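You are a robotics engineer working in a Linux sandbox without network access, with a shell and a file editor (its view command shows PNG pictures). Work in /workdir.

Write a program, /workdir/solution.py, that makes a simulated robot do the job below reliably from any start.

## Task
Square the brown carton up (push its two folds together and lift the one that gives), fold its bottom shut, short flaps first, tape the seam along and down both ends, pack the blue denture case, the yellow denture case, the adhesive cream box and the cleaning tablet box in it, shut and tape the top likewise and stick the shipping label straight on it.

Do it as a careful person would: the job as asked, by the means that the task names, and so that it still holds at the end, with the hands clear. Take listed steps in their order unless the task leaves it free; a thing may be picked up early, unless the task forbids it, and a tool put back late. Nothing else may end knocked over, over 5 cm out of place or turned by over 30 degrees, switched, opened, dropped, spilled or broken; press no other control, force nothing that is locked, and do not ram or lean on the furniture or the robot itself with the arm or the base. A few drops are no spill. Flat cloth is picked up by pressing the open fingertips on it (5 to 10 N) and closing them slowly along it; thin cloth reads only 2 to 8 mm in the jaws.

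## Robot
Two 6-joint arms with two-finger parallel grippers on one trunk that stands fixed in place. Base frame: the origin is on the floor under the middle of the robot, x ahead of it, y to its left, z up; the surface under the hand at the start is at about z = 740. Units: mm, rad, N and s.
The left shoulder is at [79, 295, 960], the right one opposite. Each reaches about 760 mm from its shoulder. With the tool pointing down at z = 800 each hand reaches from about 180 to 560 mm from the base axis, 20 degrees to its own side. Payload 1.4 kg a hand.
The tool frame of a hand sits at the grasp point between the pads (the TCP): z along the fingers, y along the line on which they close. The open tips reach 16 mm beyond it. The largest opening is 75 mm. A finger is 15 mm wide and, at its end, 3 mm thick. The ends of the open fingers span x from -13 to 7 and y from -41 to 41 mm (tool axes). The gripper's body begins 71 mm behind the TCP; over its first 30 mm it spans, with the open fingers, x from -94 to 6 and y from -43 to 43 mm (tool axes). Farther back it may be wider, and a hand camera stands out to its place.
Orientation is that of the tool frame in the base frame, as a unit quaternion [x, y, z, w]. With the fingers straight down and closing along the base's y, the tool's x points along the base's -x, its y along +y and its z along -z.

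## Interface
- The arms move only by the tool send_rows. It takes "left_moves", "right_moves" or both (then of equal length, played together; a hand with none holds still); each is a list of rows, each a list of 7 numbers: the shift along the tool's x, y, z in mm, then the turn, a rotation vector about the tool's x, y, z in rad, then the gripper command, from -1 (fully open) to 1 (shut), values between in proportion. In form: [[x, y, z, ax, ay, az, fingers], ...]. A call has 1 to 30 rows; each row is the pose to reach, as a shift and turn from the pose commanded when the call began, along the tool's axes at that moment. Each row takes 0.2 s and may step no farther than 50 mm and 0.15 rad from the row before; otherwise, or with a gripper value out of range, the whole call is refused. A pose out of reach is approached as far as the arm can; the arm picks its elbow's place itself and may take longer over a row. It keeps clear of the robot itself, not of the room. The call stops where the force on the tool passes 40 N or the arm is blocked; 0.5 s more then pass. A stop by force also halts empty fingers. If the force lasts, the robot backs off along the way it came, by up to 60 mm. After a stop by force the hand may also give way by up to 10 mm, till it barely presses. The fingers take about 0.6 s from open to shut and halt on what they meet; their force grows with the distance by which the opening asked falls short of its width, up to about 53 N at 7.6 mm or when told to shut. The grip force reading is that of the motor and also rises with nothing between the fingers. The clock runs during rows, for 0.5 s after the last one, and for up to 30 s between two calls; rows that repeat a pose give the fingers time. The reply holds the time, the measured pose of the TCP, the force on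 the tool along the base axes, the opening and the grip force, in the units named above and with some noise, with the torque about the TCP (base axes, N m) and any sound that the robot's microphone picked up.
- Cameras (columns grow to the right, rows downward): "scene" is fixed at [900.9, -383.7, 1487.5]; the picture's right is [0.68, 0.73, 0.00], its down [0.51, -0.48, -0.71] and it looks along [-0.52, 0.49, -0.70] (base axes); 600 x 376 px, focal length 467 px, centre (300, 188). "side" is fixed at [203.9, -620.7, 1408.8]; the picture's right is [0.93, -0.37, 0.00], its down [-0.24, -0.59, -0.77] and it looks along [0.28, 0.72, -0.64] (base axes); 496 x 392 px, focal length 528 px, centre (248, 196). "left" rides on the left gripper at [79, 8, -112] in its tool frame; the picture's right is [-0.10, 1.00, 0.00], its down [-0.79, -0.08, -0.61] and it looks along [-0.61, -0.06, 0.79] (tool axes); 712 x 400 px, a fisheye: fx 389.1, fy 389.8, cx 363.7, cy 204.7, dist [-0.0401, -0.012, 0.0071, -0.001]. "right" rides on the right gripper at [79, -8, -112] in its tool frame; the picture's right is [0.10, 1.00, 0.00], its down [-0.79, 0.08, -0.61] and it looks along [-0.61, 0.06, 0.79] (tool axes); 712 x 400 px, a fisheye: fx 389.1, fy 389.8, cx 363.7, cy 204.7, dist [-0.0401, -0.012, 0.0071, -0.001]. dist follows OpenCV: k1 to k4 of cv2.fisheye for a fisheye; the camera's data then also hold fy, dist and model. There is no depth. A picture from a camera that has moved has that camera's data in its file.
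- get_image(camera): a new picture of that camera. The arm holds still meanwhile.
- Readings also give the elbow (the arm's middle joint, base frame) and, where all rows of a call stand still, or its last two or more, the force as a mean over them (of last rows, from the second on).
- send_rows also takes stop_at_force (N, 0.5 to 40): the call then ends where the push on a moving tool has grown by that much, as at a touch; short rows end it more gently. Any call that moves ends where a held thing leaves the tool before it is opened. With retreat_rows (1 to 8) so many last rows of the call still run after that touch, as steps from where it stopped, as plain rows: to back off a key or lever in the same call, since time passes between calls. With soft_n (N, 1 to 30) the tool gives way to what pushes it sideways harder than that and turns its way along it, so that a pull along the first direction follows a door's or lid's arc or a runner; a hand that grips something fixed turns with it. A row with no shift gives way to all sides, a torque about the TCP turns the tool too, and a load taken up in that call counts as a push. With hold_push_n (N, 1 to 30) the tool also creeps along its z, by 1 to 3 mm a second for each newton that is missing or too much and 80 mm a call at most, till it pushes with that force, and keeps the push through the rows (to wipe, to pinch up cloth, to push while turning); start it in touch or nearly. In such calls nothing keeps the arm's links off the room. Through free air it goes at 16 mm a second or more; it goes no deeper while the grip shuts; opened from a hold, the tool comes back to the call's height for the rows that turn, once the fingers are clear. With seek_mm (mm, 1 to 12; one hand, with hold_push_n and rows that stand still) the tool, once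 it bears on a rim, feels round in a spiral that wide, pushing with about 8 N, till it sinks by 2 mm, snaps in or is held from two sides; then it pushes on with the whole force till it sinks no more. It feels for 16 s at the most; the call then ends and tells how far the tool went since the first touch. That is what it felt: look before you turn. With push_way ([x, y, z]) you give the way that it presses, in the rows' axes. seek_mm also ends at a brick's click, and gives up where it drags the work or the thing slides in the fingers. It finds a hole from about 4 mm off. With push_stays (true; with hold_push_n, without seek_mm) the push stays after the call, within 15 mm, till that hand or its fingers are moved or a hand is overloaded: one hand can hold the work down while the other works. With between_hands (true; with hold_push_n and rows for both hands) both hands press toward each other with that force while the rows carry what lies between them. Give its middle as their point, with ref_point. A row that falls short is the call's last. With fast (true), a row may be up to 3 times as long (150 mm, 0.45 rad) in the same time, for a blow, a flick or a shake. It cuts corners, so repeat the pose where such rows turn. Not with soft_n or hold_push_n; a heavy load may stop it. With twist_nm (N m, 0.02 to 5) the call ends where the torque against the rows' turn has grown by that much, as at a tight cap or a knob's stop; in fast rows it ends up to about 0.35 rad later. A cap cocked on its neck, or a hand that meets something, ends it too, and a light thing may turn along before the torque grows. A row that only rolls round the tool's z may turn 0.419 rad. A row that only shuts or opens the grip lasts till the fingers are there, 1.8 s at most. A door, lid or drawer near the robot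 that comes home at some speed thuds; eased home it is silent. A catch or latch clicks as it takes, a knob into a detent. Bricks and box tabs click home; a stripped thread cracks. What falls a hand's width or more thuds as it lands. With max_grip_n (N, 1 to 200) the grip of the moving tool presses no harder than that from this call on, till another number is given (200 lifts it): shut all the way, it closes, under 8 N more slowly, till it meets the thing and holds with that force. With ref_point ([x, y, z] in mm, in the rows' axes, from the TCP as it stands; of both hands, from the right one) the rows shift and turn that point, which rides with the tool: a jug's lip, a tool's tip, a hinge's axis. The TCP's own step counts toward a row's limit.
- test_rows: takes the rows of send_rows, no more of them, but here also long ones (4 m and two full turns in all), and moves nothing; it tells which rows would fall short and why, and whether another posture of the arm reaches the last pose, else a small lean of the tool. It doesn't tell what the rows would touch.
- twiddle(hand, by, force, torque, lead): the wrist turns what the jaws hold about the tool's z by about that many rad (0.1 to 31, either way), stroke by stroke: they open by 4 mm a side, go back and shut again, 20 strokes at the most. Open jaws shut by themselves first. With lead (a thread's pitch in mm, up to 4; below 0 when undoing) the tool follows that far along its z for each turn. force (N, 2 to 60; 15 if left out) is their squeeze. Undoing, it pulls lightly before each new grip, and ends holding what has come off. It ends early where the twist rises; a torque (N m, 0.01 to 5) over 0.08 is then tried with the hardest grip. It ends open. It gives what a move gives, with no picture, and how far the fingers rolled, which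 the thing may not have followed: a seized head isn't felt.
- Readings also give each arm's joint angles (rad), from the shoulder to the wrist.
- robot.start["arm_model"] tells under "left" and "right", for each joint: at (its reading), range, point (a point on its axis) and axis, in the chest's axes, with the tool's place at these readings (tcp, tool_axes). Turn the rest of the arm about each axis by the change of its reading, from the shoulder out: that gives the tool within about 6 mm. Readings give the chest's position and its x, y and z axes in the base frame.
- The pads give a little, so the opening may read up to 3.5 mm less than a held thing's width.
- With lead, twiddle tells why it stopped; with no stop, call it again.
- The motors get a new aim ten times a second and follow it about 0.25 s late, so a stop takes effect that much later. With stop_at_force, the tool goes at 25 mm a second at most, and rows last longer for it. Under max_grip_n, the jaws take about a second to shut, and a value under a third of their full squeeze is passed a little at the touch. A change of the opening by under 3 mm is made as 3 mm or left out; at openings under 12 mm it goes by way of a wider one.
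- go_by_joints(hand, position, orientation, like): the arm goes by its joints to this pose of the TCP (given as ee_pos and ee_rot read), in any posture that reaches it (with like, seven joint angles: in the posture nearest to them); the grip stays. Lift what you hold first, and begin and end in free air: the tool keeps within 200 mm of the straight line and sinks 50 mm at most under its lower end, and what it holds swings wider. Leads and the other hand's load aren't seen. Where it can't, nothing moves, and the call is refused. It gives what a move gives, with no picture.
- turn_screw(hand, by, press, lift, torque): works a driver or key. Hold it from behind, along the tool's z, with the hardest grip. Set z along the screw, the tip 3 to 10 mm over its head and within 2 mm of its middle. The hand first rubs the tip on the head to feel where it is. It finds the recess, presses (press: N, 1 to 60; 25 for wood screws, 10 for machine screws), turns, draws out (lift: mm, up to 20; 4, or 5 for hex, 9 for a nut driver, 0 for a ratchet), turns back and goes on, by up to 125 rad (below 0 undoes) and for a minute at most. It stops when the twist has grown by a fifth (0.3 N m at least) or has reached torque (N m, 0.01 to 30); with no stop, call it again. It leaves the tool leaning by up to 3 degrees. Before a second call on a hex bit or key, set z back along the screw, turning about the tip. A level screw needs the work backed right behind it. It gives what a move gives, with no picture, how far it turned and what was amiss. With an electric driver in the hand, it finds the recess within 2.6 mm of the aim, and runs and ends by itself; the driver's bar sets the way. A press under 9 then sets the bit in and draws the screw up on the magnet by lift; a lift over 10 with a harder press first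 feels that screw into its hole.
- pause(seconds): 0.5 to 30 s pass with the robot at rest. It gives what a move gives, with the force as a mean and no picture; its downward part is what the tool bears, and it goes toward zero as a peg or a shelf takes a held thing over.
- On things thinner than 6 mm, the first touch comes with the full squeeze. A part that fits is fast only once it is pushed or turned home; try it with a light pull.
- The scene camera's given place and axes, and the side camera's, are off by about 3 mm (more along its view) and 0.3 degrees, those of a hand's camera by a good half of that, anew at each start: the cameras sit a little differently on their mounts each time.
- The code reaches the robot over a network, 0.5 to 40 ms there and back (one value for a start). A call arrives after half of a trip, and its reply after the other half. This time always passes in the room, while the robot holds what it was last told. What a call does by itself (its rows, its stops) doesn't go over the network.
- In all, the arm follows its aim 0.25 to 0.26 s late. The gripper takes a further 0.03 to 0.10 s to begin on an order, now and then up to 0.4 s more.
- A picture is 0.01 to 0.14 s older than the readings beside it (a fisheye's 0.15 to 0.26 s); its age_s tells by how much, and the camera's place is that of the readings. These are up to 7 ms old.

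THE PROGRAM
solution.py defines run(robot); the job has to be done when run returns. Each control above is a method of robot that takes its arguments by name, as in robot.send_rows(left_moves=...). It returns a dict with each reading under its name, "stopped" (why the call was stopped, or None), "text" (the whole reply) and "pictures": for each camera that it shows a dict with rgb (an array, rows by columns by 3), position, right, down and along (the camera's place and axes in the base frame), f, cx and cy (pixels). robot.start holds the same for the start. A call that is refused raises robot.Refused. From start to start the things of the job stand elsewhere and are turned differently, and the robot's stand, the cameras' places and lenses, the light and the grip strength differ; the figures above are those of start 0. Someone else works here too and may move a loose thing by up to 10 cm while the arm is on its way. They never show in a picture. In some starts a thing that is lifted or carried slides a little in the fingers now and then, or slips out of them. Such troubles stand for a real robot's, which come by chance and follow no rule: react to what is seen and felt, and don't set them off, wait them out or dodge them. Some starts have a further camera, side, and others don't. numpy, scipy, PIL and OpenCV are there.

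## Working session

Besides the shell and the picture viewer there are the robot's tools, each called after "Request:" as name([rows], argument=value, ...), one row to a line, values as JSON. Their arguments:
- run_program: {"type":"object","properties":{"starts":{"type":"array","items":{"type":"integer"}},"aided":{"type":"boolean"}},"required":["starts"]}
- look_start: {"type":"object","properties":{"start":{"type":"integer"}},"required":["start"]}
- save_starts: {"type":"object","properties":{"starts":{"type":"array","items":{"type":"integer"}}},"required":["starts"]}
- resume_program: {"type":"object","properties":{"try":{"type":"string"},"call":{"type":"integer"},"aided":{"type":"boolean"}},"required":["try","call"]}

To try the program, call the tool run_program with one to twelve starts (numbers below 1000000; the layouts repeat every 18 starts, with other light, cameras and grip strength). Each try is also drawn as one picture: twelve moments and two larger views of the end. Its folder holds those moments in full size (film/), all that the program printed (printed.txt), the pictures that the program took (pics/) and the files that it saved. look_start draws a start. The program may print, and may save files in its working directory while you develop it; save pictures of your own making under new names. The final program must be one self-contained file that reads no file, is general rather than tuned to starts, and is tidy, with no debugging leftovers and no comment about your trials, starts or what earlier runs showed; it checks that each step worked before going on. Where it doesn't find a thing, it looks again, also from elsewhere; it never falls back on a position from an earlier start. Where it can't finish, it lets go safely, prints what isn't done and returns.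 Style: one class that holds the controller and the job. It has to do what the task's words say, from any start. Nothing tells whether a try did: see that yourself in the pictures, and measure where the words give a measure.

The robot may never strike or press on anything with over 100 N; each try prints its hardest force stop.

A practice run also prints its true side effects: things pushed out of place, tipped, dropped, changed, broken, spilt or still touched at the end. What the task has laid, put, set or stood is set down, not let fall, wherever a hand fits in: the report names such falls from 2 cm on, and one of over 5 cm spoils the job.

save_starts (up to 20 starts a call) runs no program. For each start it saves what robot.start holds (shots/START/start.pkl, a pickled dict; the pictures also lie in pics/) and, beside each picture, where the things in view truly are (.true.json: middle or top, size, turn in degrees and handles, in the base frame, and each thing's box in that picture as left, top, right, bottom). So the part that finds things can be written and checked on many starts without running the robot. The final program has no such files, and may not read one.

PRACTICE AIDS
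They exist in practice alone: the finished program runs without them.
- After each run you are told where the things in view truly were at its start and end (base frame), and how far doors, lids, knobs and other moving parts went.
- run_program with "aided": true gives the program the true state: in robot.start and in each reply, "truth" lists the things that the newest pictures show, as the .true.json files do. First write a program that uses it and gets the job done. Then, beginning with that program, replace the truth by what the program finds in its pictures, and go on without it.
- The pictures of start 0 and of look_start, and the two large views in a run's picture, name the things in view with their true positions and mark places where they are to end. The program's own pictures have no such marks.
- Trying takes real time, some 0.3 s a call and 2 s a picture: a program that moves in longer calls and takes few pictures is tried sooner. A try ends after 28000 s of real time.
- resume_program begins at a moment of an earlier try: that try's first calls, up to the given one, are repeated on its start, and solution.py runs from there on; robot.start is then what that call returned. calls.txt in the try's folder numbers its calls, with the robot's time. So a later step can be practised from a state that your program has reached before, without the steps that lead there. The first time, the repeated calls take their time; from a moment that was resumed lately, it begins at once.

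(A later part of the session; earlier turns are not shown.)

View /workdir/v/all0.png

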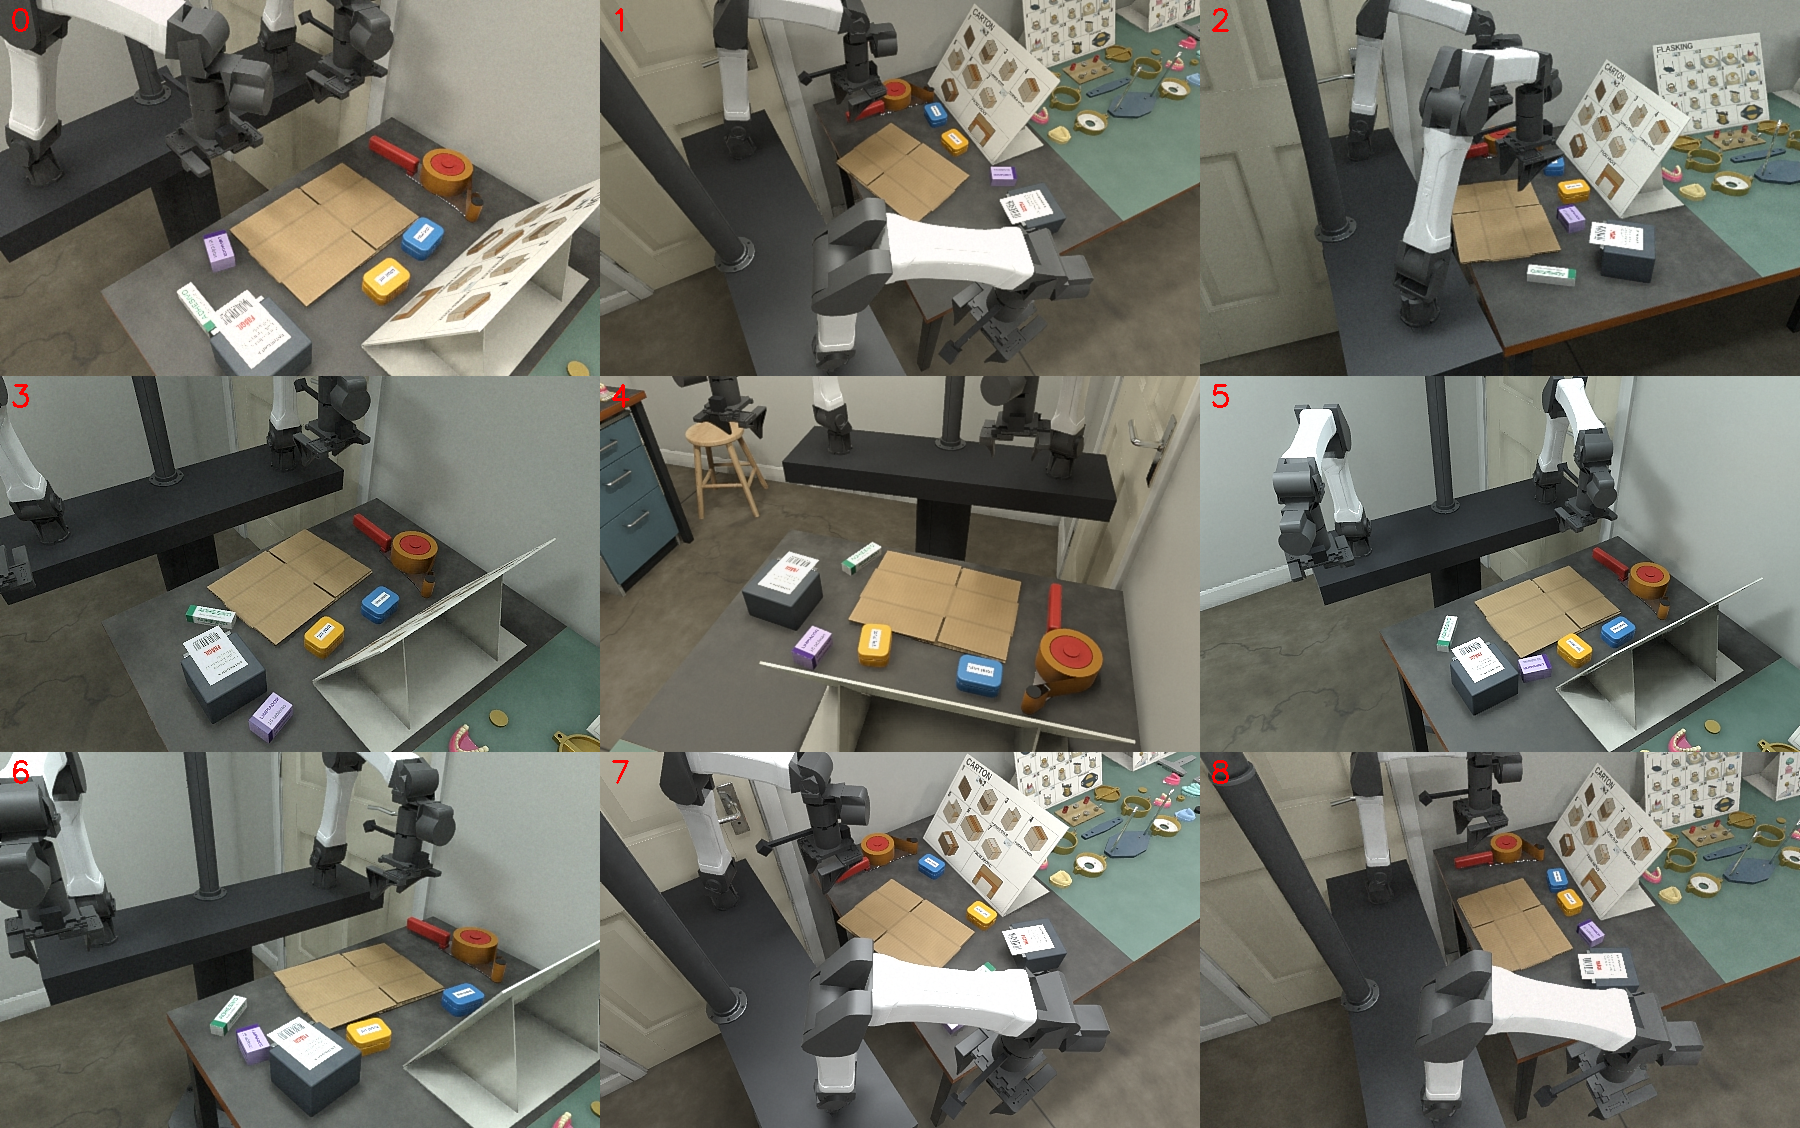

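View /workdir/v/all1.png

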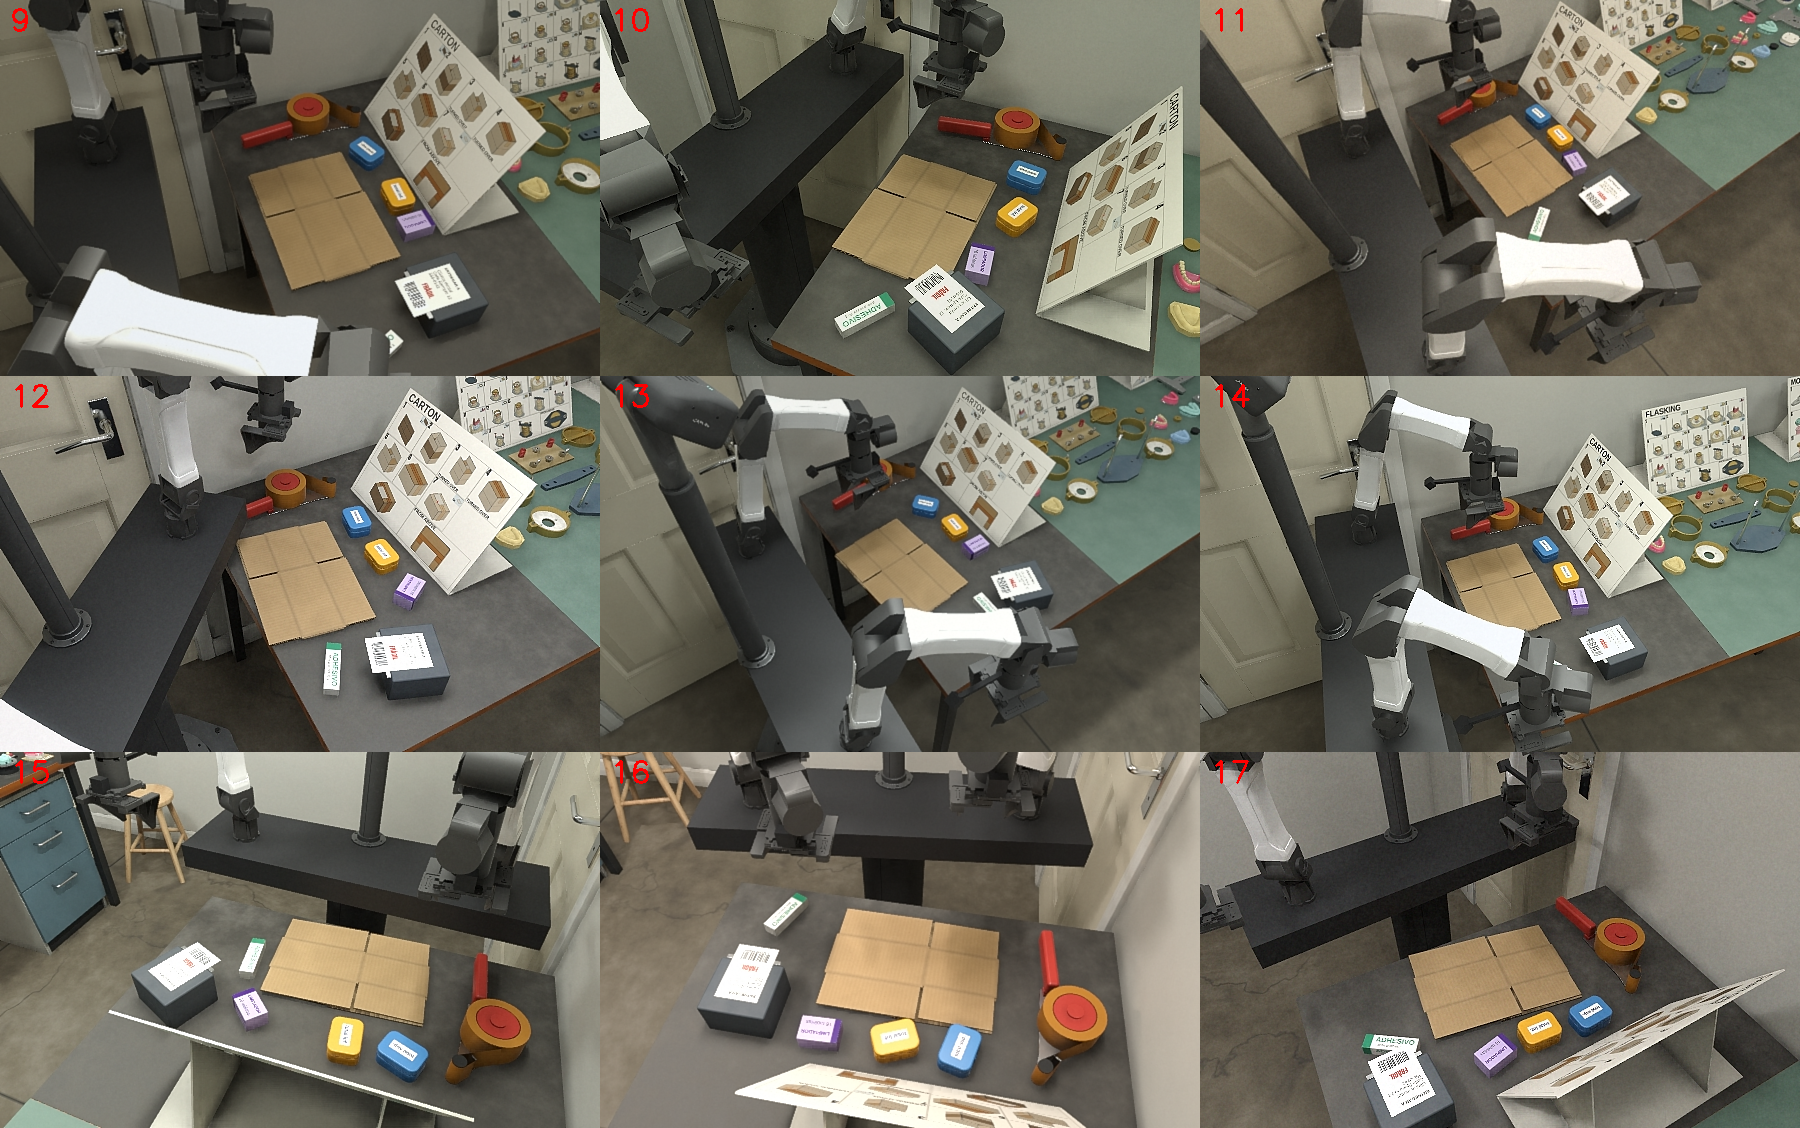

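```bash
cd /workdir; cat > lay.py <<'E'
import json,glob,pickle,numpy as np
def things(s):
    T={}
    for f in glob.glob(f'/workdir/shots/{s}/pics/*.true.json'):
        for t in json.load(open(f))['things']: T[t['name']]=t
    return T
if __name__=='__main__':
  for s in range(18):
    T=things(s); st=pickle.load(open(f'shots/{s}/start.pkl','rb'))
    f=lambda n:(f"{T[n]['centre'][0]:4.0f},{T[n]['centre'][1]:4.0f},{T[n]['yaw']:4.0f}" if n in T else '     --       ')
    lw=T['brown carton left wall']; a=np.array(lw['axis']); yaw=np.degrees(np.arctan2(-a[1],-a[0]))
    p=np.array(lw['pivot']); d=np.array([a[1],-a[0],0]); c=p-25*d
    print(f"{s:2d} carton {c[0]:4.0f},{c[1]:4.0f},{yaw:4.0f} gun {f('red tape gun')} lab {f('shipping label')} blue {f('blue denture case')} yel {f('yellow denture case')} crm {f('adhesive cream box')} tab {f('cleaning tablet box')}", 'side' in st['pictures'], st['pictures']['scene']['position'].round(), st['left_ee_pos'], st['right_ee_pos'])
E
python3 lay.py
python3 -c "
import cv2, numpy as np, glob
print(glob.glob('shots/*/pics/000_side.png'))
a=cv2.imread('shots/0/pics/000_side.png')[0:240,280:496]
a=cv2.resize(a,None,fx=4.5,fy=4.5,interpolation=cv2.INTER_LANCZOS4)
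b=cv2.imread('shots/16/pics/000_scene.png')[160:340,400:560]
b=cv2.resize(b,None,fx=6,fy=6,interpolation=cv2.INTER_LANCZOS4)
cv2.imwrite('v/a.png',np.hstack([a,b]))
"
```

```text
 0 carton  464,  86,  -1 gun      --        lab  571,-196, -91 blue  627, 193,  95 yel  643,  62, -94 crm  455,-222, 178 tab  374,-121, -22 True [ 901. -384. 1488.] [330.2, 219.6, 954.6] [322.4, -80.9, 955.5]
 1 carton  447, 107,  16 gun      --        lab  636,-207,-104 blue  654, 243,-100 yel  638, 110, -86 crm  358,-191,-176 tab  685, -70, 149 True [  78. -528. 1654.] [335.3, 208.5, 954.6] [281.8, -433.0, 952.8]
 2 carton  352,  44, -12 gun      --        lab  535,-207,-126 blue  592, 206,-112 yel  577,  57,  -8 crm  374,-207, 148 tab  511, -46, -92 True [ -54. -943. 1546.] [338.6, 201.9, 954.7] [324.5, -83.0, 955.3]
 3 carton  363, 149,  14 gun  420, 433,   4 lab  522,-109, -85 blue  545, 272, -75 yel  557, 115, -71 crm  379, -65,  47 tab  660, -66, 113 True [1048. -238. 1513.] [300.1, 258.2, 1019.5] [297.0, -401.2, 952.1]
 4 carton  480,  60,  -6 gun      --        lab  536,-253, -99 blue  664, 164, -92 yel  639, -38,   8 crm  388,-142, 152 tab  672,-154, 167 True [1168.  138. 1441.] [290.0, 165.9, 1017.8] [270.3, -452.3, 990.6]
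 5 carton  395, 111,   4 gun  418, 395,   9 lab  530,-160, -86 blue  568, 219, -82 yel  569,  84,  11 crm  366,-171, 144 tab  573, -31,-102 True [1262. -468. 1722.] [333.8, 214.7, 954.7] [290.5, -424.5, 1012.3]
 6 carton  364, 193,  -3 gun      --        lab  540, -62, -80 blue  552, 335, -96 yel  540,  86, -99 crm  329,-118, 128 tab  440,-116,  -7 True [1080. -390. 1385.] [347.1, 273.2, 955.3] [304.0, -387.3, 986.9]
 7 carton  454,  29,  13 gun      --        lab  666,-229,-113 blue  660, 177, 103 yel  657, -69, -80 crm  512,-220,-176 tab  394,-278,-178 True [  57. -536. 1641.] [254.6, 95.1, 1005.5] [255.5, -468.5, 987.7]
 8 carton  403, 160,   3 gun      --        lab  543,-112,-110 blue  607, 265,-104 yel  599, 162, -87 crm  420,-134, -11 tab  599,  31, -82 True [  94. -541. 1657.] [305.4, 250.0, 1025.1] [301.0, -401.0, 952.4]
 9 carton  484,  83,   1 gun      --        lab  604,-194, -89 blue  650, 214, 112 yel  664,  67, -92 crm  473,-258,  24 tab  667, -18,-179 True [ 227. -570. 1660.] [277.4, 188.6, 1010.5] [279.7, -440.7, 1013.4]
10 carton  412,  31,   2 gun  468, 367,  14 lab  558,-181,-111 blue  578, 234, 177 yel  598, 108,-109 crm  437,-239,-120 tab  575, -42, -79 True [ 726. -661. 1542.] [358.8, 166.6, 955.3] [275.1, -445.9, 954.0]
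11 carton  456, 143,   6 gun  470, 428,  11 lab  598,-124, -84 blue  625, 256, -80 yel  636, 142, -87 crm  417, -96,  42 tab  620,  37, -95 True [  94. -480. 1652.] [346.7, 275.1, 954.5] [295.4, -408.7, 951.8]
12 carton  324, 321,  31 gun  197, 561,  45 lab  563, 124, -70 blue  419, 524, -60 yel  497, 419, -50 crm  444,  98, -81 tab  572, 327,  71 True [ 507. -438. 1651.] [159.5, 544.2, 955.1] [314.9, -347.2, 954.5]
13 carton  414, 106,   8 gun      --        lab  632,-140,-106 blue  607, 268, -48 yel  635, 147, -91 crm  548,-145,  93 tab  643,  51,   2 True [ -53. -666. 1953.] [343.6, 251.4, 954.9] [292.5, -418.7, 981.7]
14 carton  409,  95,   5 gun  464, 374,   8 lab  601,-203, -84 blue  584, 205, -77 yel  605,  84, -87 crm  484,-221, -49 tab  604, -17,  80 True [ 146. -845. 1885.] [339.9, 203.2, 955.2] [284.0, -435.0, 953.7]
15 carton  310,  70,   7 gun  355, 354,   4 lab  497,-210,-112 blue  500, 223,-108 yel  506, 123,  10 crm  371,-131,  11 tab  504, -69,  49 True [ 979.  231. 1418.] [312.8, 245.4, 982.7] [286.8, -428.1, 986.2]
16 carton  417,  71,  -7 gun      --        lab  499,-221, -97 blue  597, 158, 160 yel  586,  47, -73 crm  305,-203, -29 tab  580, -84, -94 True [ 966.   77. 1526.] [281.1, 179.0, 1023.1] [309.6, -122.8, 955.4]
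17 carton  417, -19, -14 gun  474, 262,   0 lab  568,-305, -94 blue  625,  80, -92 yel  598, -28, -99 crm  460,-283,  50 tab  593,-128, -82 True [ 992. -396. 1544.] [306.4, 136.0, 991.2] [250.7, -477.7, 1001.1]
['shots/3/pics/000_side.png', 'shots/8/pics/000_side.png', 'shots/5/pics/000_side.png', 'shots/17/pics/000_side.png', 'shots/9/pics/000_side.png', 'shots/2/pics/000_side.png', 'shots/11/pics/000_side.png', 'shots/13/pics/000_side.png', 'shots/6/pics/000_side.png', 'shots/14/pics/000_side.png', 'shots/7/pics/000_side.png', 'shots/0/pics/000_side.png', 'shots/10/pics/000_side.png', 'shots/15/pics/000_side.png', 'shots/12/pics/000_side.png', 'shots/16/pics/000_side.png', 'shots/4/pics/000_side.png', 'shots/1/pics/000_side.png']
```

View /workdir/v/a.png

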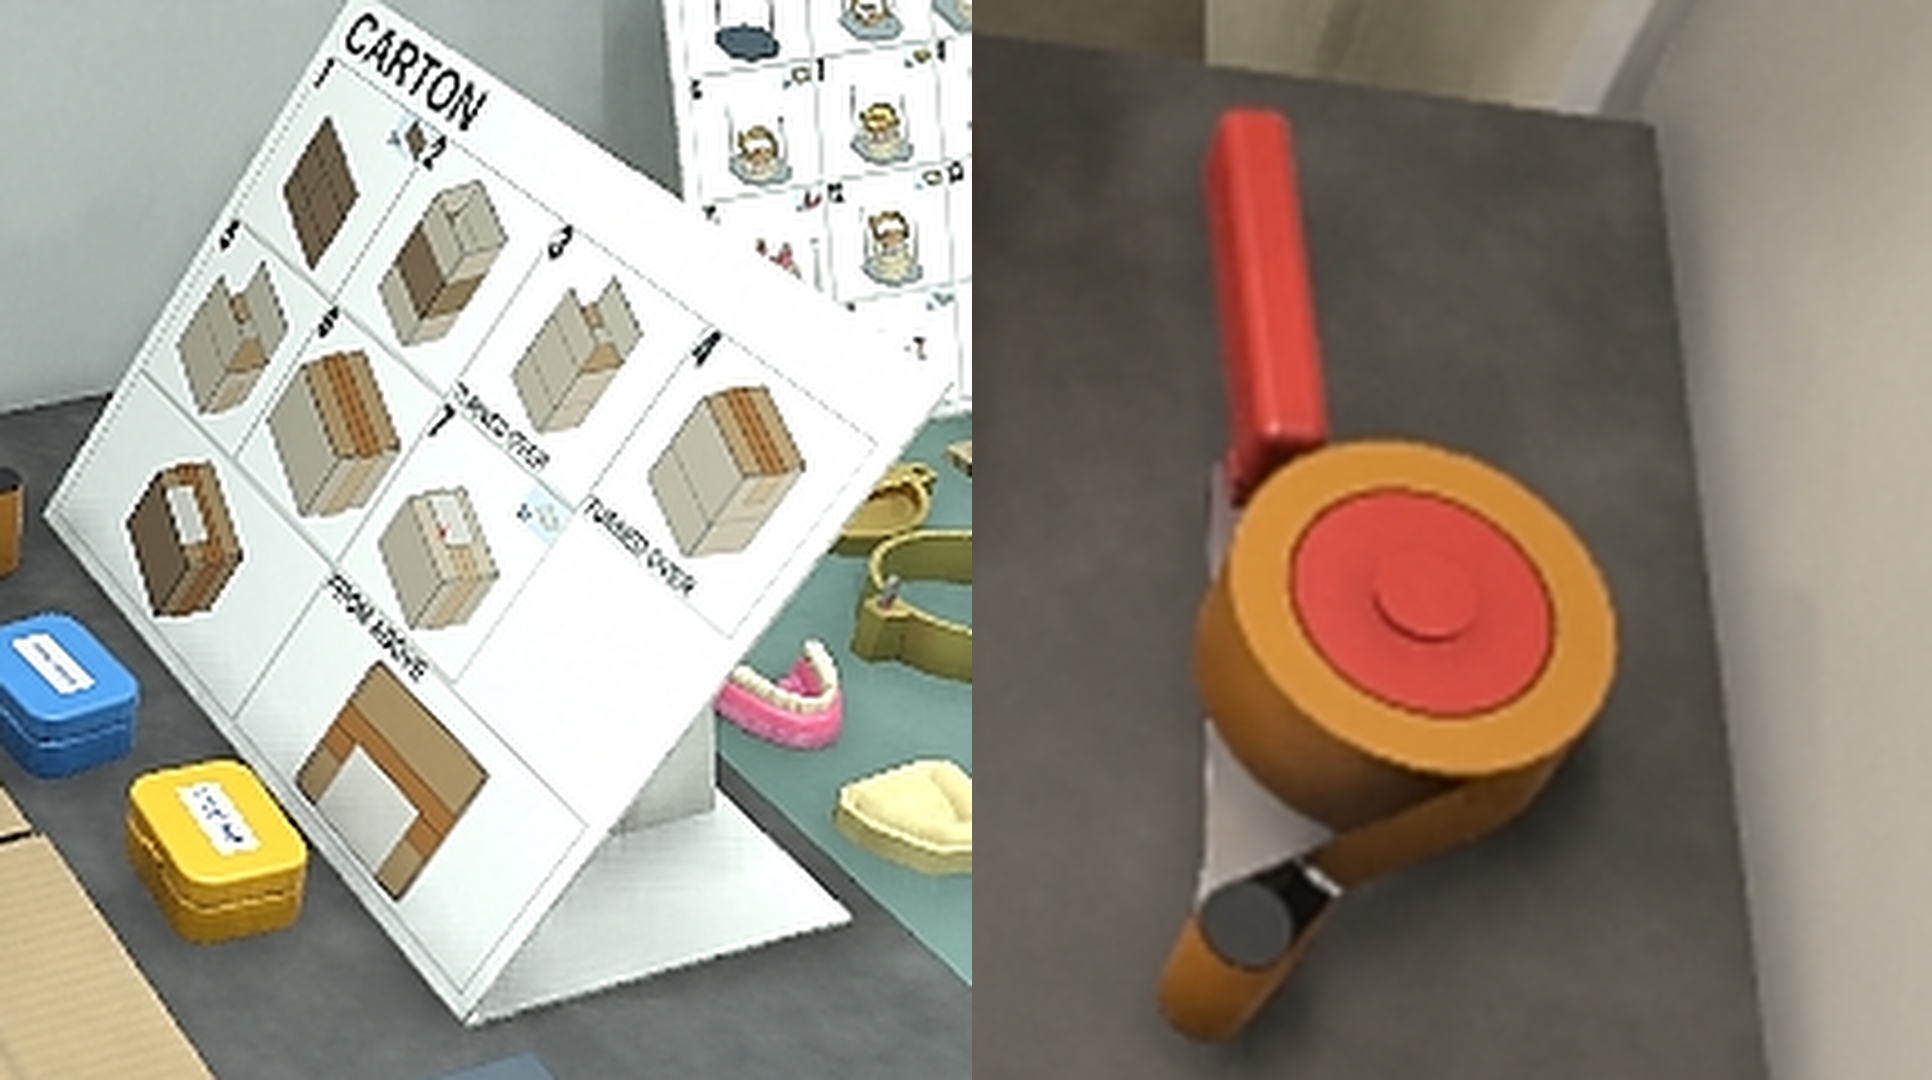

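```bash
cd /workdir; pip list 2>/dev/null | head -30; cat > kin.py <<'E'
import numpy as np, pickle
from scipy.spatial.transform import Rotation as Rot
def poe(model, q):
    R=np.eye(3); t=np.zeros(3)
    for a,p,q0,qi in zip(model['axis'],model['point'],model['at'],q):
        a=np.array(a,float)
        if not a.any(): continue
        Ri=Rot.from_rotvec(a/np.linalg.norm(a)*(qi-q0)).as_matrix()
        p=np.array(p); t=t+R@(p-Ri@p); R=R@Ri
    return R@np.array(model['tcp'])+t, R@np.array(model['tool_axes']).T, R, t
if __name__=='__main__':
    np.set_printoptions(precision=3,suppress=True)
    for s in range(0,18,3):
        st=pickle.load(open(f'shots/{s}/start.pkl','rb'))
        for h in ('left','right'):
            m=st['arm_model'][h]
            q=[0,0,0,np.pi/2,0,np.pi/2,0]
            p,R,_,_=poe(m,q)
            pts=[]
            for i in (1,3,4,5,6):
                qq=list(q[:i])+list(m['at'][i:]); _,_,A,t=poe(m,qq); pts.append((A@np.array(m['point'][i])+t).round(1))
            print(s,h,p.round(1),Rot.from_matrix(R).as_rotvec(),*pts, st['chest position'])
E
python3 kin.py
```

```text
0 left [565.3 300.  280. ] [-0.     1.571  0.   ] [ 80.  299.9   0. ] [ 80. 300. 264.] [325. 300. 324.] [398.9 300.  363.4] [434.3 300.  324. ] [0.1, -0.0, 960.0]
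0 right [ 565.3 -300.   280. ] [ 0.     1.571 -0.   ] [  80. -300.    0.] [  80. -300.  264.] [ 325.  -299.9  324. ] [ 399.  -300.   363.5] [ 434.3 -300.   324. ] [0.1, -0.0, 960.0]
3 left [565.3 300.  279.9] [-0.     1.571 -0.   ] [ 80. 300.   0.] [ 80. 300. 264.] [325. 300. 324.] [399.  300.  363.4] [434.3 300.  324. ] [-0.1, 0.0, 960.0]
3 right [ 565.3 -300.   279.8] [-0.     1.571 -0.   ] [  80.1 -300.    -0. ] [  80. -300.  264.] [ 325.  -300.   323.9] [ 399.  -300.   363.4] [ 434.3 -300.   323.9] [-0.1, 0.0, 960.0]
6 left [565.3 300.  280. ] [ 0.     1.571 -0.   ] [ 80. 300.   0.] [ 80.  299.9 264. ] [324.9 300.  324. ] [399.  300.  363.5] [434.2 299.9 324.1] [-0.1, -0.0, 960.1]
6 right [ 565.4 -300.   280. ] [-0.     1.571 -0.   ] [  80.  -299.9   -0. ] [  79.9 -299.9  264. ] [ 325. -300.  324.] [ 399.  -300.   363.4] [ 434.3 -300.   323.9] [-0.1, -0.0, 960.1]
9 left [565.2 300.  280.1] [0.    1.571 0.   ] [ 80. 300.   0.] [ 80. 300. 264.] [324.9 300.  324. ] [399.  300.  363.5] [434.2 300.  324. ] [0.0, 0.1, 959.8]
9 right [ 565.4 -300.   279.9] [0.    1.571 0.   ] [  80. -300.   -0.] [  80.  -299.9  264. ] [ 325.1 -299.9  324. ] [ 399.1 -299.9  363.4] [ 434.4 -299.9  324. ] [0.0, 0.1, 959.8]
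12 left [565.3 300.  280.1] [ 0.     1.571 -0.   ] [ 80. 300.   0.] [ 80.1 300.  264. ] [324.9 300.  324. ] [399.  300.  363.6] [434.2 300.  324.1] [0.0, 0.0, 959.9]
12 right [ 565.4 -300.   280. ] [0.    1.571 0.   ] [  80.  -299.9    0. ] [  80. -300.  264.] [ 325.  -299.9  324. ] [ 399.  -300.   363.6] [ 434.3 -299.9  324.1] [0.0, 0.0, 959.9]
15 left [565.3 300.  280. ] [-0.     1.571  0.   ] [ 80. 300.  -0.] [ 80. 300. 264.] [325. 300. 324.] [399.  300.  363.5] [434.3 300.  324. ] [-0.0, 0.1, 960.1]
15 right [ 565.3 -300.   280. ] [-0.     1.571 -0.   ] [  80. -300.    0.] [  80. -300.  264.] [ 325. -300.  324.] [ 399.  -300.   363.5] [ 434.3 -300.   324. ] [-0.0, 0.1, 960.1]
```

```bash
cd /workdir; mkdir -p src; cat > src/base.py <<'E'
import json, pickle
import cv2
import numpy as np
from scipy.spatial.transform import Rotation as Rot

np.set_printoptions(precision=2, suppress=True, linewidth=200)
HANDS = ("left", "right")
SIDE = {"left": 1.0, "right": -1.0}
EX, EY, EZ = np.eye(3)
TABLE = 740.0
Q_MIN = np.array([-2.583, -1.536, 0.035, -1.536, 0.035, -2.059])
Q_MAX = np.array([3.019, 2.059, 3.054, 1.536, 3.107, 2.059])
rad, deg = np.radians, np.degrees


def vec(*a):
    return np.array(a, float)


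def unit(v):
    v = np.asarray(v, float)
    return v / np.linalg.norm(v)


def rot(axis, degrees):
    return Rot.from_rotvec(unit(axis) * rad(degrees)).as_matrix()


def rotvec(R):
    return Rot.from_matrix(R).as_rotvec()


def frame(z, y):
    z = unit(z)
    y = unit(np.asarray(y, float) - z * np.dot(y, z))
    return np.column_stack([np.cross(y, z), y, z])


DOWN = frame(-EZ, EY)


def down(yaw=0.0, pitch=0.0, roll=0.0):
    """yaw about the vertical, pitch: fingers lean forward, roll about the fingers (anticlockwise from above)."""
    return rot(EZ, yaw) @ rot(EY, -pitch) @ rot(EZ, roll) @ DOWN


def fk(hand, q):
    s = SIDE[hand]
    B = rot(EZ, -s * deg(q[0]))
    pts = [vec(60, 300 * s, 960) + B @ vec(20, 0, 0)]
    A = B @ rot(EY, deg(q[1]))
    pts.append(pts[-1] + A @ vec(0, 0, 264))
    A = A @ rot(EY, deg(q[2]))
    pts.append(pts[-1] + A @ vec(-60, 0, 245))
    A = A @ rot(EY, deg(q[3]))
    pts.append(pts[-1] + A @ vec(0, 0, 74))
    R = A @ rot(EX, -s * (deg(q[4]) - 90)) @ rot(EZ, -s * deg(q[5]))
    return pts[-1] + R @ vec(44, 0, 166.3), R, pts


def ik(hand, p, R):
    """Joint angles and the margin (rad) to the nearest joint limit; negative when out of reach."""
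    s = SIDE[hand]
    w = p - R @ vec(44, 0, 166.3) - vec(60, 300 * s, 960)
    a = np.arctan2(w[1], w[0])
    M = rot(EZ, -deg(a)) @ R
    phi = np.arctan2(M[0, 2], M[2, 2])
    if phi < -0.5:
        phi += 2 * np.pi
    b = np.arcsin(np.clip(-M[1, 2], -1, 1))
    N = (rot(EY, deg(phi)) @ rot(EX, deg(b))).T @ M
    r = np.hypot(w[0], w[1]) - 20 - 74 * np.sin(phi)
    h = w[2] - 74 * np.cos(phi)
    fore = np.hypot(245, 60)
    d = np.hypot(r, h)
    c = (d * d - 264 ** 2 - fore ** 2) / (2 * 264 * fore)
    e = np.arccos(np.clip(c, -1, 1))
    q2 = np.arctan2(r, h) - np.arctan2(fore * np.sin(e), 264 + fore * np.cos(e))
    q3 = e + np.arctan2(60, 245)
    q = vec(-s * a, q2, q3, phi - q2 - q3, np.pi / 2 - s * b, -s * np.arctan2(N[1, 0], N[0, 0]))
    margin = min(np.min(q - Q_MIN), np.min(Q_MAX - q), (264 + fore - d) / 100)
    return q, margin


def project(pic, pts):
    pts = np.asarray(pts, float)
    d = pts - pic["position"]
    x, y, z = d @ pic["right"], d @ pic["down"], d @ pic["along"]
    if pic.get("model") == "fisheye":
        r = np.hypot(x, y) + 1e-9
        t = np.arctan2(r, z)
        k = pic["dist"]
        g = t * (1 + k[0] * t ** 2 + k[1] * t ** 4 + k[2] * t ** 6 + k[3] * t ** 8) / r
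    else:
        g = 1 / np.maximum(z, 1e-6)
    return np.stack([pic["cx"] + pic["f"] * x * g, pic["cy"] + pic.get("fy", pic["f"]) * y * g], -1)


def rays(pic, px):
    px = np.asarray(px, float)
    x, y = (px[..., 0] - pic["cx"]) / pic["f"], (px[..., 1] - pic["cy"]) / pic.get("fy", pic["f"])
    z = np.ones_like(x)
    if pic.get("model") == "fisheye":
        r = np.hypot(x, y) + 1e-9
        t, k = r.copy(), pic["dist"]
        for _ in range(8):
            t = r / (1 + k[0] * t ** 2 + k[1] * t ** 4 + k[2] * t ** 6 + k[3] * t ** 8)
        x, y, z = x / r * np.sin(t), y / r * np.sin(t), np.cos(t)
    d = x[..., None] * pic["right"] + y[..., None] * pic["down"] + z[..., None] * pic["along"]
    return d / np.linalg.norm(d, axis=-1, keepdims=True)


def on_plane(pic, px, z):
    d = rays(pic, px)
    return pic["position"] + d * ((z - pic["position"][2]) / d[..., 2])[..., None]


class Base:
    def __init__(self, robot):
        self.robot = robot
        self.truth = {}
        self.log = []
        self.take(robot.start)
        self.cmd = {h: self.pose(h) for h in HANDS}
        self.grip = {h: 1 - 2 * min(self.now[h + "_opening"], 75) / 75 for h in HANDS}

    def take(self, reply):
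        self.now = reply
        tr = reply.get("truth")
        if tr:
            self.raw_truth = tr
            for t in (tr if isinstance(tr, list) else []):
                self.truth[t["name"]] = t
        return reply

    def pose(self, h):
        return vec(*self.now[h + "_ee_pos"]), Rot.from_quat(self.now[h + "_ee_rot"]).as_matrix()

    def look(self, camera, tag=""):
        r = self.take(self.robot.get_image(camera=camera))
        self.log.append((tag, camera, r))
        return r["pictures"][camera]

    def dump(self):
        pickle.dump(self.log, open("log.pkl", "wb"))

    def show(self, tag, hands=HANDS):
        for h in hands:
            p, R = self.pose(h)
            print(tag, h, "t", self.now["time"], "p", p, "err", p - self.cmd[h][0], deg(rotvec(R @ self.cmd[h][1].T)), "F", self.now[h + "_contact_force"],
                  "T", self.now[h + "_torque"], "op", self.now[h + "_opening"], self.now[h + "_grip_force"], self.now["stopped"] or "")

    def move(self, left=None, right=None, step=30.0, turn=0.14, **opts):
        """Each hand gets a list of waypoints (p, R, grip); None keeps the former value."""
        ways = {h: ([w] if isinstance(w, tuple) else w) for h, w in (("left", left), ("right", right)) if w is not None}
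        last = {h: (*self.cmd[h], self.grip[h]) for h in ways}
        rows = {h: [] for h in ways}
        for i in range(max(len(w) for w in ways.values())):
            goal, n = {}, 1
            for h, w in ways.items():
                g = tuple(w[min(i, len(w) - 1)]) + (None, None)
                goal[h] = tuple(b if a is None else a for a, b in zip(g[:3], last[h]))
                n = max(n, np.linalg.norm(goal[h][0] - last[h][0]) / step, np.linalg.norm(rotvec(last[h][1].T @ goal[h][1])) / turn)
            n = int(np.ceil(n - 1e-6))
            for h in ways:
                (p0, R0, _), (p1, R1, g) = last[h], goal[h]
                w = rotvec(R0.T @ R1)
                rows[h] += [(p0 + (p1 - p0) * k / n, R0 @ Rot.from_rotvec(w * k / n).as_matrix(), g) for k in range(1, n + 1)]
                last[h] = goal[h]
        total = len(next(iter(rows.values())))
        size = int(np.ceil(total / np.ceil(total / 30)))
        for i in range(0, total, size):
            args = {}
            for h in rows:
                p0, R0 = self.cmd[h]
                args[h + "_moves"] = [[*map(float, R0.T @ (p - p0)), *map(float, rotvec(R0.T @ R)), float(g)] for p, R, g in rows[h][i:i + size]]
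            self.take(self.robot.send_rows(**args, **opts))
            for h in rows:
                p, R, self.grip[h] = rows[h][i:i + size][-1]
                self.cmd[h] = (p, R)
            if self.now["stopped"]:
                print("STOPPED", self.now["stopped"])
                for h in rows:
                    self.cmd[h] = self.pose(h)
                return False
        return True
E
cat > b.sh <<'E'
#!/bin/bash
cd /workdir; cat src/base.py "$@" > solution.py; python3 -m py_compile solution.py
E
chmod +x b.sh
cat > t_ik.py <<'E'
import sys; sys.path.insert(0,'src')
from base import *
from kin import poe
st=pickle.load(open('shots/3/start.pkl','rb'))
rng=np.random.default_rng(0)
for h in HANDS:
  for i in range(3):
    q=vec(.3,.4,1.5,.5,1.5,0)+rng.uniform(-.6,.6,6)
    p,R,_,_=poe(st['arm_model'][h],[q[0],q[1],0,*q[2:]])
    p2,R2,_=fk(h,q)
    print(h,p+vec(0,0,960)-p2,deg(rotvec(R@R2.T)),ik(h,p2,R2)[0]-q)
E
python3 t_ik.py
```

```text
left [ 0.03 -0.06 -0.02] [-0.01 -0.   -0.  ] [ 0.  0. -0.  0.  0. -0.]
left [-0.    0.04 -0.04] [ 0. -0.  0.] [-0. -0.  0. -0.  0. -0.]
left [ 0.03 -0.04 -0.07] [-0.01 -0.   -0.  ] [ 0. -0.  0.  0.  0.  0.]
right [ 0.   -0.01 -0.17] [-0.    0.01 -0.  ] [-0.  0.  0. -0.  0.  0.]
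right [-0.07 -0.05  0.03] [-0.    0.01  0.  ] [ 0. -0.  0. -0.  0.  0.]
right [-0.02 -0.07 -0.11] [-0.01  0.01  0.  ] [ 0.  0. -0.  0.  0.  0.]
```

```bash
cd /workdir; cat > e1.py <<'E'

def run(robot):
    b = Base(robot)
    print(type(robot.start.get("truth")), robot.start.get("truth"))
    b.show("start")
    b.move(left=(vec(330, 390, 900), down(0), -1), right=(vec(420, -160, 900), down(0), -1))
    print(b.now.keys(), b.now["pictures"].keys() if b.now.get("pictures") else None)
    print(b.now["text"])
    b.show("a"); b.look("left"); b.look("right")
    b.move(left=(vec(500, 390, 850), down(0, -10), -1), right=(vec(440, -160, 800), down(0, 20), -1))
    b.show("b"); b.look("left"); b.look("right")
    b.move(left=(vec(510, 340, 810), down(0, 0, 80), -1), right=(vec(440, -80, 800), down(0, 0, 70), -1))
    b.show("c"); b.look("left"); b.look("right")
    b.move(left=(vec(510, 340, 900), down(0, 0, 80), -1), right=(vec(400, -80, 900), down(0, 0, 0), -1))
    b.move(left=(vec(560, 170, 940), down(0, 30, 0), -1), right=(vec(400, -250, 950), down(0, 0, 0), -1))
    b.show("d"); b.look("left"); b.look("right"); b.look("scene"); b.look("side")
    print(b.now["text"])
    print(b.raw_truth)
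    b.dump()
E
./b.sh e1.py
```

```text
(no output)
```

Request:
run_program(starts=[5], aided=true)

```text
start 5: the program ran to its end; ended at 13 s after 15 calls; force stops 0; side effects: none; picture: runs/002_start5/film.png
truly, at the start (base frame, mm): blue denture case middle [568.0, 219.0, 758.0], turned -82.0 degrees; brown carton inside top [348.0, 178.0, 813.0], turned -86.0 degrees; yellow denture case middle [569.0, 84.0, 758.0], turned 11.0 degrees; adhesive cream box middle [366.0, -171.0, 752.0], turned 144.0 degrees; cleaning tablet box middle [573.0, -31.0, 757.0], turned -102.0 degrees; shipping label middle [530.0, -160.0, 815.0], turned -86.0 degrees; brown carton left bottom flap middle [308.0, 200.0, 748.0], turned to 0.0 degrees (shut 90.0, open 0.0); brown carton left wall middle [388.0, 206.0, 748.0], turned to 2.0 degrees (shut 90.0, open 0.0); brown carton front bottom flap middle [306.0, 175.0, 742.0], turned to 0.0 degrees (shut 90.0, open 0.0); brown carton left top flap middle [468.0, 211.0, 748.0], turned to 0.0 degrees (shut 90.0, open 0.0); brown carton front top flap middle [474.0, 187.0, 742.0], turned to 0.0 degrees (shut 90.0, open 0.0); brown carton back bottom flap middle [316.0, 35.0, 751.0], turned to 0.0 degrees (shut 90.0, open 0.0); brown carton back wall middle [400.0, 41.0, 751.0], turned to 178.0 degrees (shut 90.0, open 0.0); red tape gun middle [418.0, 395.0, 769.0], turned 9.0 degrees; brown carton right bottom flap middle [322.0, 10.0, 744.0], turned to -0.0 degrees (shut 90.0, open 0.0); brown carton right wall middle [402.0, 16.0, 744.0], turned to 2.0 degrees (shut 90.0, open 0.0)
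truly, at the end (base frame, mm): brown carton middle [390.0, 181.0, 742.0], turned -86.0 degrees; blue denture case middle [568.0, 219.0, 758.0], turned -82.0 degrees; brown carton inside top [348.0, 178.0, 813.0], turned -86.0 degrees; yellow denture case middle [569.0, 84.0, 758.0], turned 11.0 degrees; adhesive cream box middle [366.0, -171.0, 752.0], turned 144.0 degrees; cleaning tablet box middle [573.0, -31.0, 757.0], turned -102.0 degrees; shipping label middle [530.0, -160.0, 815.0], turned -86.0 degrees; brown carton left top flap middle [468.0, 211.0, 748.0], turned to 0.0 degrees (shut 90.0, open 0.0); brown carton front top flap middle [474.0, 187.0, 742.0], turned to 0.0 degrees (shut 90.0, open 0.0); carton leaflet middle [718.0, 204.0, 873.0], turned -86.0 degrees; brown carton back top flap middle [484.0, 47.0, 751.0], turned to 0.0 degrees (shut 90.0, open 0.0); brown carton left wall middle [388.0, 206.0, 748.0], turned to 2.0 degrees (shut 90.0, open 0.0); label feeder middle [556.0, -158.0, 777.0], turned -86.0 degrees; brown carton right top flap middle [482.0, 22.0, 744.0], turned to -0.0 degrees (shut 90.0, open 0.0); brown carton back wall middle [400.0, 41.0, 751.0], turned to 178.0 degrees (shut 90.0, open 0.0); brown carton right wall middle [402.0, 16.0, 744.0], turned to 2.0 degrees (shut 90.0, open 0.0)
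truly, parts that move: brown carton left bottom flap turns from 90 (shut) to 0 (open) degrees: 0 at the start, 0 to 0 on the way, 0 at the end; brown carton left wall turns from 90 (shut) to 0 (open) degrees: 2 at the start, 2 to 2 on the way, 2 at the end; brown carton front bottom flap turns from 90 (shut) to 0 (open) degrees: 0 at the start, 0 to 0 on the way, 0 at the end; brown carton left top flap turns from 90 (shut) to 0 (open) degrees: 0 at the start, 0 to 0 on the way, 0 at the end; brown carton front top flap turns from 90 (shut) to 0 (open) degrees: 0 at the start, 0 to 0 on the way, 0 at the end; brown carton back bottom flap turns from 90 (shut) to 0 (open) degrees: 0 at the start, 0 to 0 on the way, 0 at the end; brown carton back wall turns from 90 (shut) to 0 (open) degrees: 178 at the start, 178 to 178 on the way, 178 at the end; brown carton right bottom flap turns from 90 (shut) to 0 (open) degrees: -0 at the start, -0 to -0 on the way, -0 at the end
36.0], 'yaw': -82.0, 'tilt': 0, 'foot_top_z': [740.0, 776.0]}, {'name': 'brown carton inside', 'top': [348.0, 178.0, 813.0], 'size': [178.0, 128.0], 'yaw': -86.0}, {'name': 'yellow denture case', 'centre': [569.0, 84.0, 758.0], 'size': [78.0, 58.0, 36.0], 'yaw': 11.0, 'tilt': 0, 'foot_top_z': [740.0, 776.0]}, {'name': 'adhesive cream box', 'centre': [366.0, -171.0, 752.0], 'size': [105.0, 30.0, 24.0], 'yaw': 144.0, 'tilt': 0, 'foot_top_z': [740.0, 764.0]}, {'name': 'cleaning tablet box', 'centre': [573.0, -31.0, 757.0], 'size': [70.0, 45.0, 34.0], 'yaw': -102.0, 'tilt': 0, 'foot_top_z': [740.0, 774.0]}, {'name': 'shipping label', 'centre': [530.0, -160.0, 815.0], 'size': [76.0, 114.0, 0.0], 'yaw': -86.0, 'tilt': 0, 'foot_top_z': [814.0, 816.0]}, {'name': 'brown carton left top flap', 'centre': [468.0, 211.0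, 748.0], 'handles': [[495.0, 213.0, 748.0]], 'moves': 'turns', 'axis': [-0.07, 1.0, -0.03], 'pivot': [432.0, 209.0, 748.0], 'now': 0.0, 'shut_open': [90.0, 0.0]}, {'name': 'brown carton front top flap', 'centre': [474.0, 187.0, 742.0], 'handles': [[501.0, 189.0, 742.0]], 'moves': 'turns', 'axis': [0.07, -1.0, 0.0], 'pivot': [438.0, 184.0, 742.0], 'now': 0.0, 'shut_open': [90.0, 0.0]}, {'name': 'carton leaflet', 'centre': [718.0, 204.0, 873.0], 'size': [420.0, 193.0, 265.0], 'yaw': -86.0, 'tilt': 0, 'foot_top_z': [740.0, 1005.0]}, {'name': 'brown carton back top flap', 'centre': [484.0, 47.0, 751.0], 'handles': [[511.0, 49.0, 751.0]], 'moves': 'turns', 'axis': [-0.07, 1.0, 0.0], 'pivot': [448.0, 45.0, 751.0], 'now': 0.0, 'shut_open': [90.0, 0.0]}, {'name': 'brown carton left wall', 'centre': [388.0, 206.0, 748.0], 'moves': 'turns', 'axis': [-1.0, -0.07, 0.0], 'pivot': [393.0, 136.0, 749.0], 'now': 2.0, 'shut_open': [90.0, 0.0]}, {'name': 'label feeder', 'centre': [556.0, -158.0, 777.0], 'size': [120.0, 118.0, 75.0], 'yaw': -86.0, 'tilt': 0, 'foot_top_z': [740.0, 815.0]}, {'name': 'brown carton right top flap', 'centre': [482.0, 22.0, 744.0], 'handles': [[509.0, 24.0, 744.0]], 'moves': 'turns', 'axis': [0.07, -1.0, 0.03], 'pivot': [446.0, 19.0, 744.0], 'now': -0.0, 'shut_open': [90.0, 0.0]}, {'name': 'brown carton back wall', 'centre': [400.0, 41.0, 751.0], 'moves': 'turns', 'axis': [-1.0, -0.07, 0.0], 'pivot': [407.0, -54.0, 749.0], 'now': 178.0, 'shut_open': [90.0, 0.0]}, {'name': 'brown carton right wall', 'centre': [402.0, 16.0, 744.0], 'moves': 'turns', 'axis': [-1.0, -0.07, 0.0], 'pivot': [397.0, 86.0, 743.0], 'now': 2.0, 'shut_open': [90.0, 0.0]}]
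```

```bash
cd /workdir; ls -R runs/002_start5 | head -90 | tr '\n' ' '; cat runs/002_start5/calls.txt | cut -c1-200; cut -c1-330 runs/002_start5/printed.txt | head -70
```

```text
runs/002_start5: calls.txt film film.png log.pkl pics printed.txt solution.py  runs/002_start5/film: 00_0s.png 01_0s.png 02_7s.png 03_7s.png 04_7s.png 05_13s.png 06_13s.png 07_13s.png 08_13s.png 09_13s.png 10_13s.png 11_13s.png  runs/002_start5/pics: 000_left.json 000_left.png 000_right.json 000_right.png 000_scene.json 000_scene.png 000_side.json 000_side.png 002_left.json 002_left.png 003_right.json 003_right.png 005_left.json 005_left.png 006_right.json 006_right.png 009_left.json 009_left.png 010_right.json 010_right.png 014_left.json 014_left.png 015_right.json 015_right.png 016_scene.json 016_scene.png 017_side.json 017_side.png 1 2.8 s send_rows
2 2.8 s get_image
3 2.8 s get_image
4 4.5 s send_rows
5 4.5 s get_image
6 4.6 s get_image
7 7.3 s send_rows
8 7.3 s get_image
9 7.3 s get_image
10 9.8 s send_rows
11 12.6 s send_rows
12 12.6 s get_image
13 12.6 s get_image
14 12.6 s get_image
15 12.6 s get_image
<class 'list'> [{'name': 'blue denture case', 'centre': [568.0, 219.0, 758.0], 'size': [78.0, 58.0, 36.0], 'yaw': -82.0, 'tilt': 0, 'foot_top_z': [740.0, 776.0]}, {'name': 'brown carton inside', 'top': [348.0, 178.0, 813.0], 'size': [178.0, 128.0], 'yaw': -86.0}, {'name': 'yellow denture case', 'centre': [569.0, 84.0, 758.0], 's
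start left t 0.0 p [333.8 214.7 954.7] err [0. 0. 0.] [0. 0. 0.] F [-0.2, 0.3, -0.1] T [0.03, -0.02, 0.02] op 75.0 0.1 
start right t 0.0 p [ 290.5 -424.5 1012.3] err [0. 0. 0.] [0. 0. 0.] F [0.6, 0.6, -0.3] T [-0.01, 0.0, 0.0] op 75.0 0.1 
dict_keys(['stopped', 'text', 'time', 'left_ee_pos', 'left_ee_rot', 'left_contact_force', 'left_torque', 'left_opening', 'left_grip_force', 'left_joint angles', 'left_elbow', 'right_ee_pos', 'right_ee_rot', 'right_contact_force', 'right_torque', 'right_opening', 'right_grip_force', 'right_joint angles', 'right_elbow', "left join
time: 2.8
left_ee_pos: [329.5, 390.6, 902.1]
left_ee_rot: [-0.001, 1.0, 0.005, 0.001]
left_contact_force: [-2.7, -2.2, 0.5]
left_torque: [0.05, 0.06, 0.04]
left_opening: 75.0
left_grip_force: 0.0
left_joint angles: [-0.278, 0.244, 0.0, 1.862, 1.03, 1.581, -0.276]
left_elbow: [140.8, 323.1, 1216.0]
right_ee_pos: [418.7, -160.5, 903.2]
right_ee_rot: [-0.004, 1.0, 0.002, 0.003]
right_contact_force: [-6.2, -3.1, -2.2]
right_torque: [0.04, -0.04, 0.02]
right_opening: 75.0
right_grip_force: 0.0
right_joint angles: [0.333, 0.625, 0.0, 1.307, 1.203, 1.569, 0.325]
right_elbow: [225.0, -243.2, 1174.1]
left joints allow a turn about the tool's z of: [1.745, -2.443]
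right joints allow a turn about the tool's z of: [1.745, -2.443]
chest position: [-0.0, -0.2, 960.0]
chest axes: [[1.0, 0.0, 0.0], [0.0, 1.0, 0.0], [0.0, 0.0, 1.0]]
a left t 2.8 p [329.5 390.6 902.1] err [-0.5  0.6  2.1] [ 0.57 -0.11  0.11] F [-2.7, -2.2, 0.5] T [0.05, 0.06, 0.04] op 75.0 0.0 
a right t 2.8 p [ 418.7 -160.5  903.2] err [-1.3 -0.5  3.2] [ 0.23 -0.34  0.46] F [-6.2, -3.1, -2.2] T [0.04, -0.04, 0.02] op 75.0 0.0 
b left t 4.5 p [499.3 390.8 852.1] err [-0.7  0.8  2.1] [ 0.43 -5.76 -0.38] F [-9.6, -1.2, -1.9] T [0.01, -0.39, -0.01] op 75.0 0.1 
b right t 4.5 p [ 440.3 -158.1  799.5] err [ 0.3  1.9 -0.5] [0.05 0.66 0.36] F [3.8, 1.9, 0.1] T [0.01, 0.11, 0.06] op 75.0 0.0 
c left t 7.3 p [491.9 342.2 808.8] err [-18.1   2.2  -1.2] [-0.53 -0.44  0.18] F [7.1, 1.6, -1.5] T [0.02, 0.04, -0.08] op 75.0 0.1 
c right t 7.3 p [432.8 -86.2 805.6] err [-7.2 -6.2  5.6] [-1.73  0.47 -0.78] F [-5.1, -2.5, 0.2] T [-0.09, 0.04, -0.05] op 75.0 0.0 
d left t 12.6 p [540.6 170.5 937.9] err [-19.4   0.5  -2.1] [-0.07  0.09  0.69] F [4.7, -1.2, 0.7] T [-0.04, 0.07, 0.0] op 75.0 0.1 
d right t 12.6 p [ 402.7 -249.5  944.7] err [ 2.7  0.5 -5.3] [-0.8 -0.   0. ] F [5.1, 1.2, 0.9] T [-0.06, -0.02, -0.02] op 75.0 0.1 
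taken
[{'name': 'brown carton', 'centre': [390.0, 181.0, 742.0], 'size': [190.0, 96.0, 4.0], 'yaw': -86.0, 'tilt': 0, 'foot_top_z': [740.0, 743.0]}, {'name': 'blue denture case', 'centre': [568.0, 219.0, 758.0], 'size': [78.0, 58.0, 36.0], 'yaw': -82.0, 'tilt': 0, 'foot_top_z': [740.0, 776.0]}, {'name': 'brown carton inside', 'top': [
```

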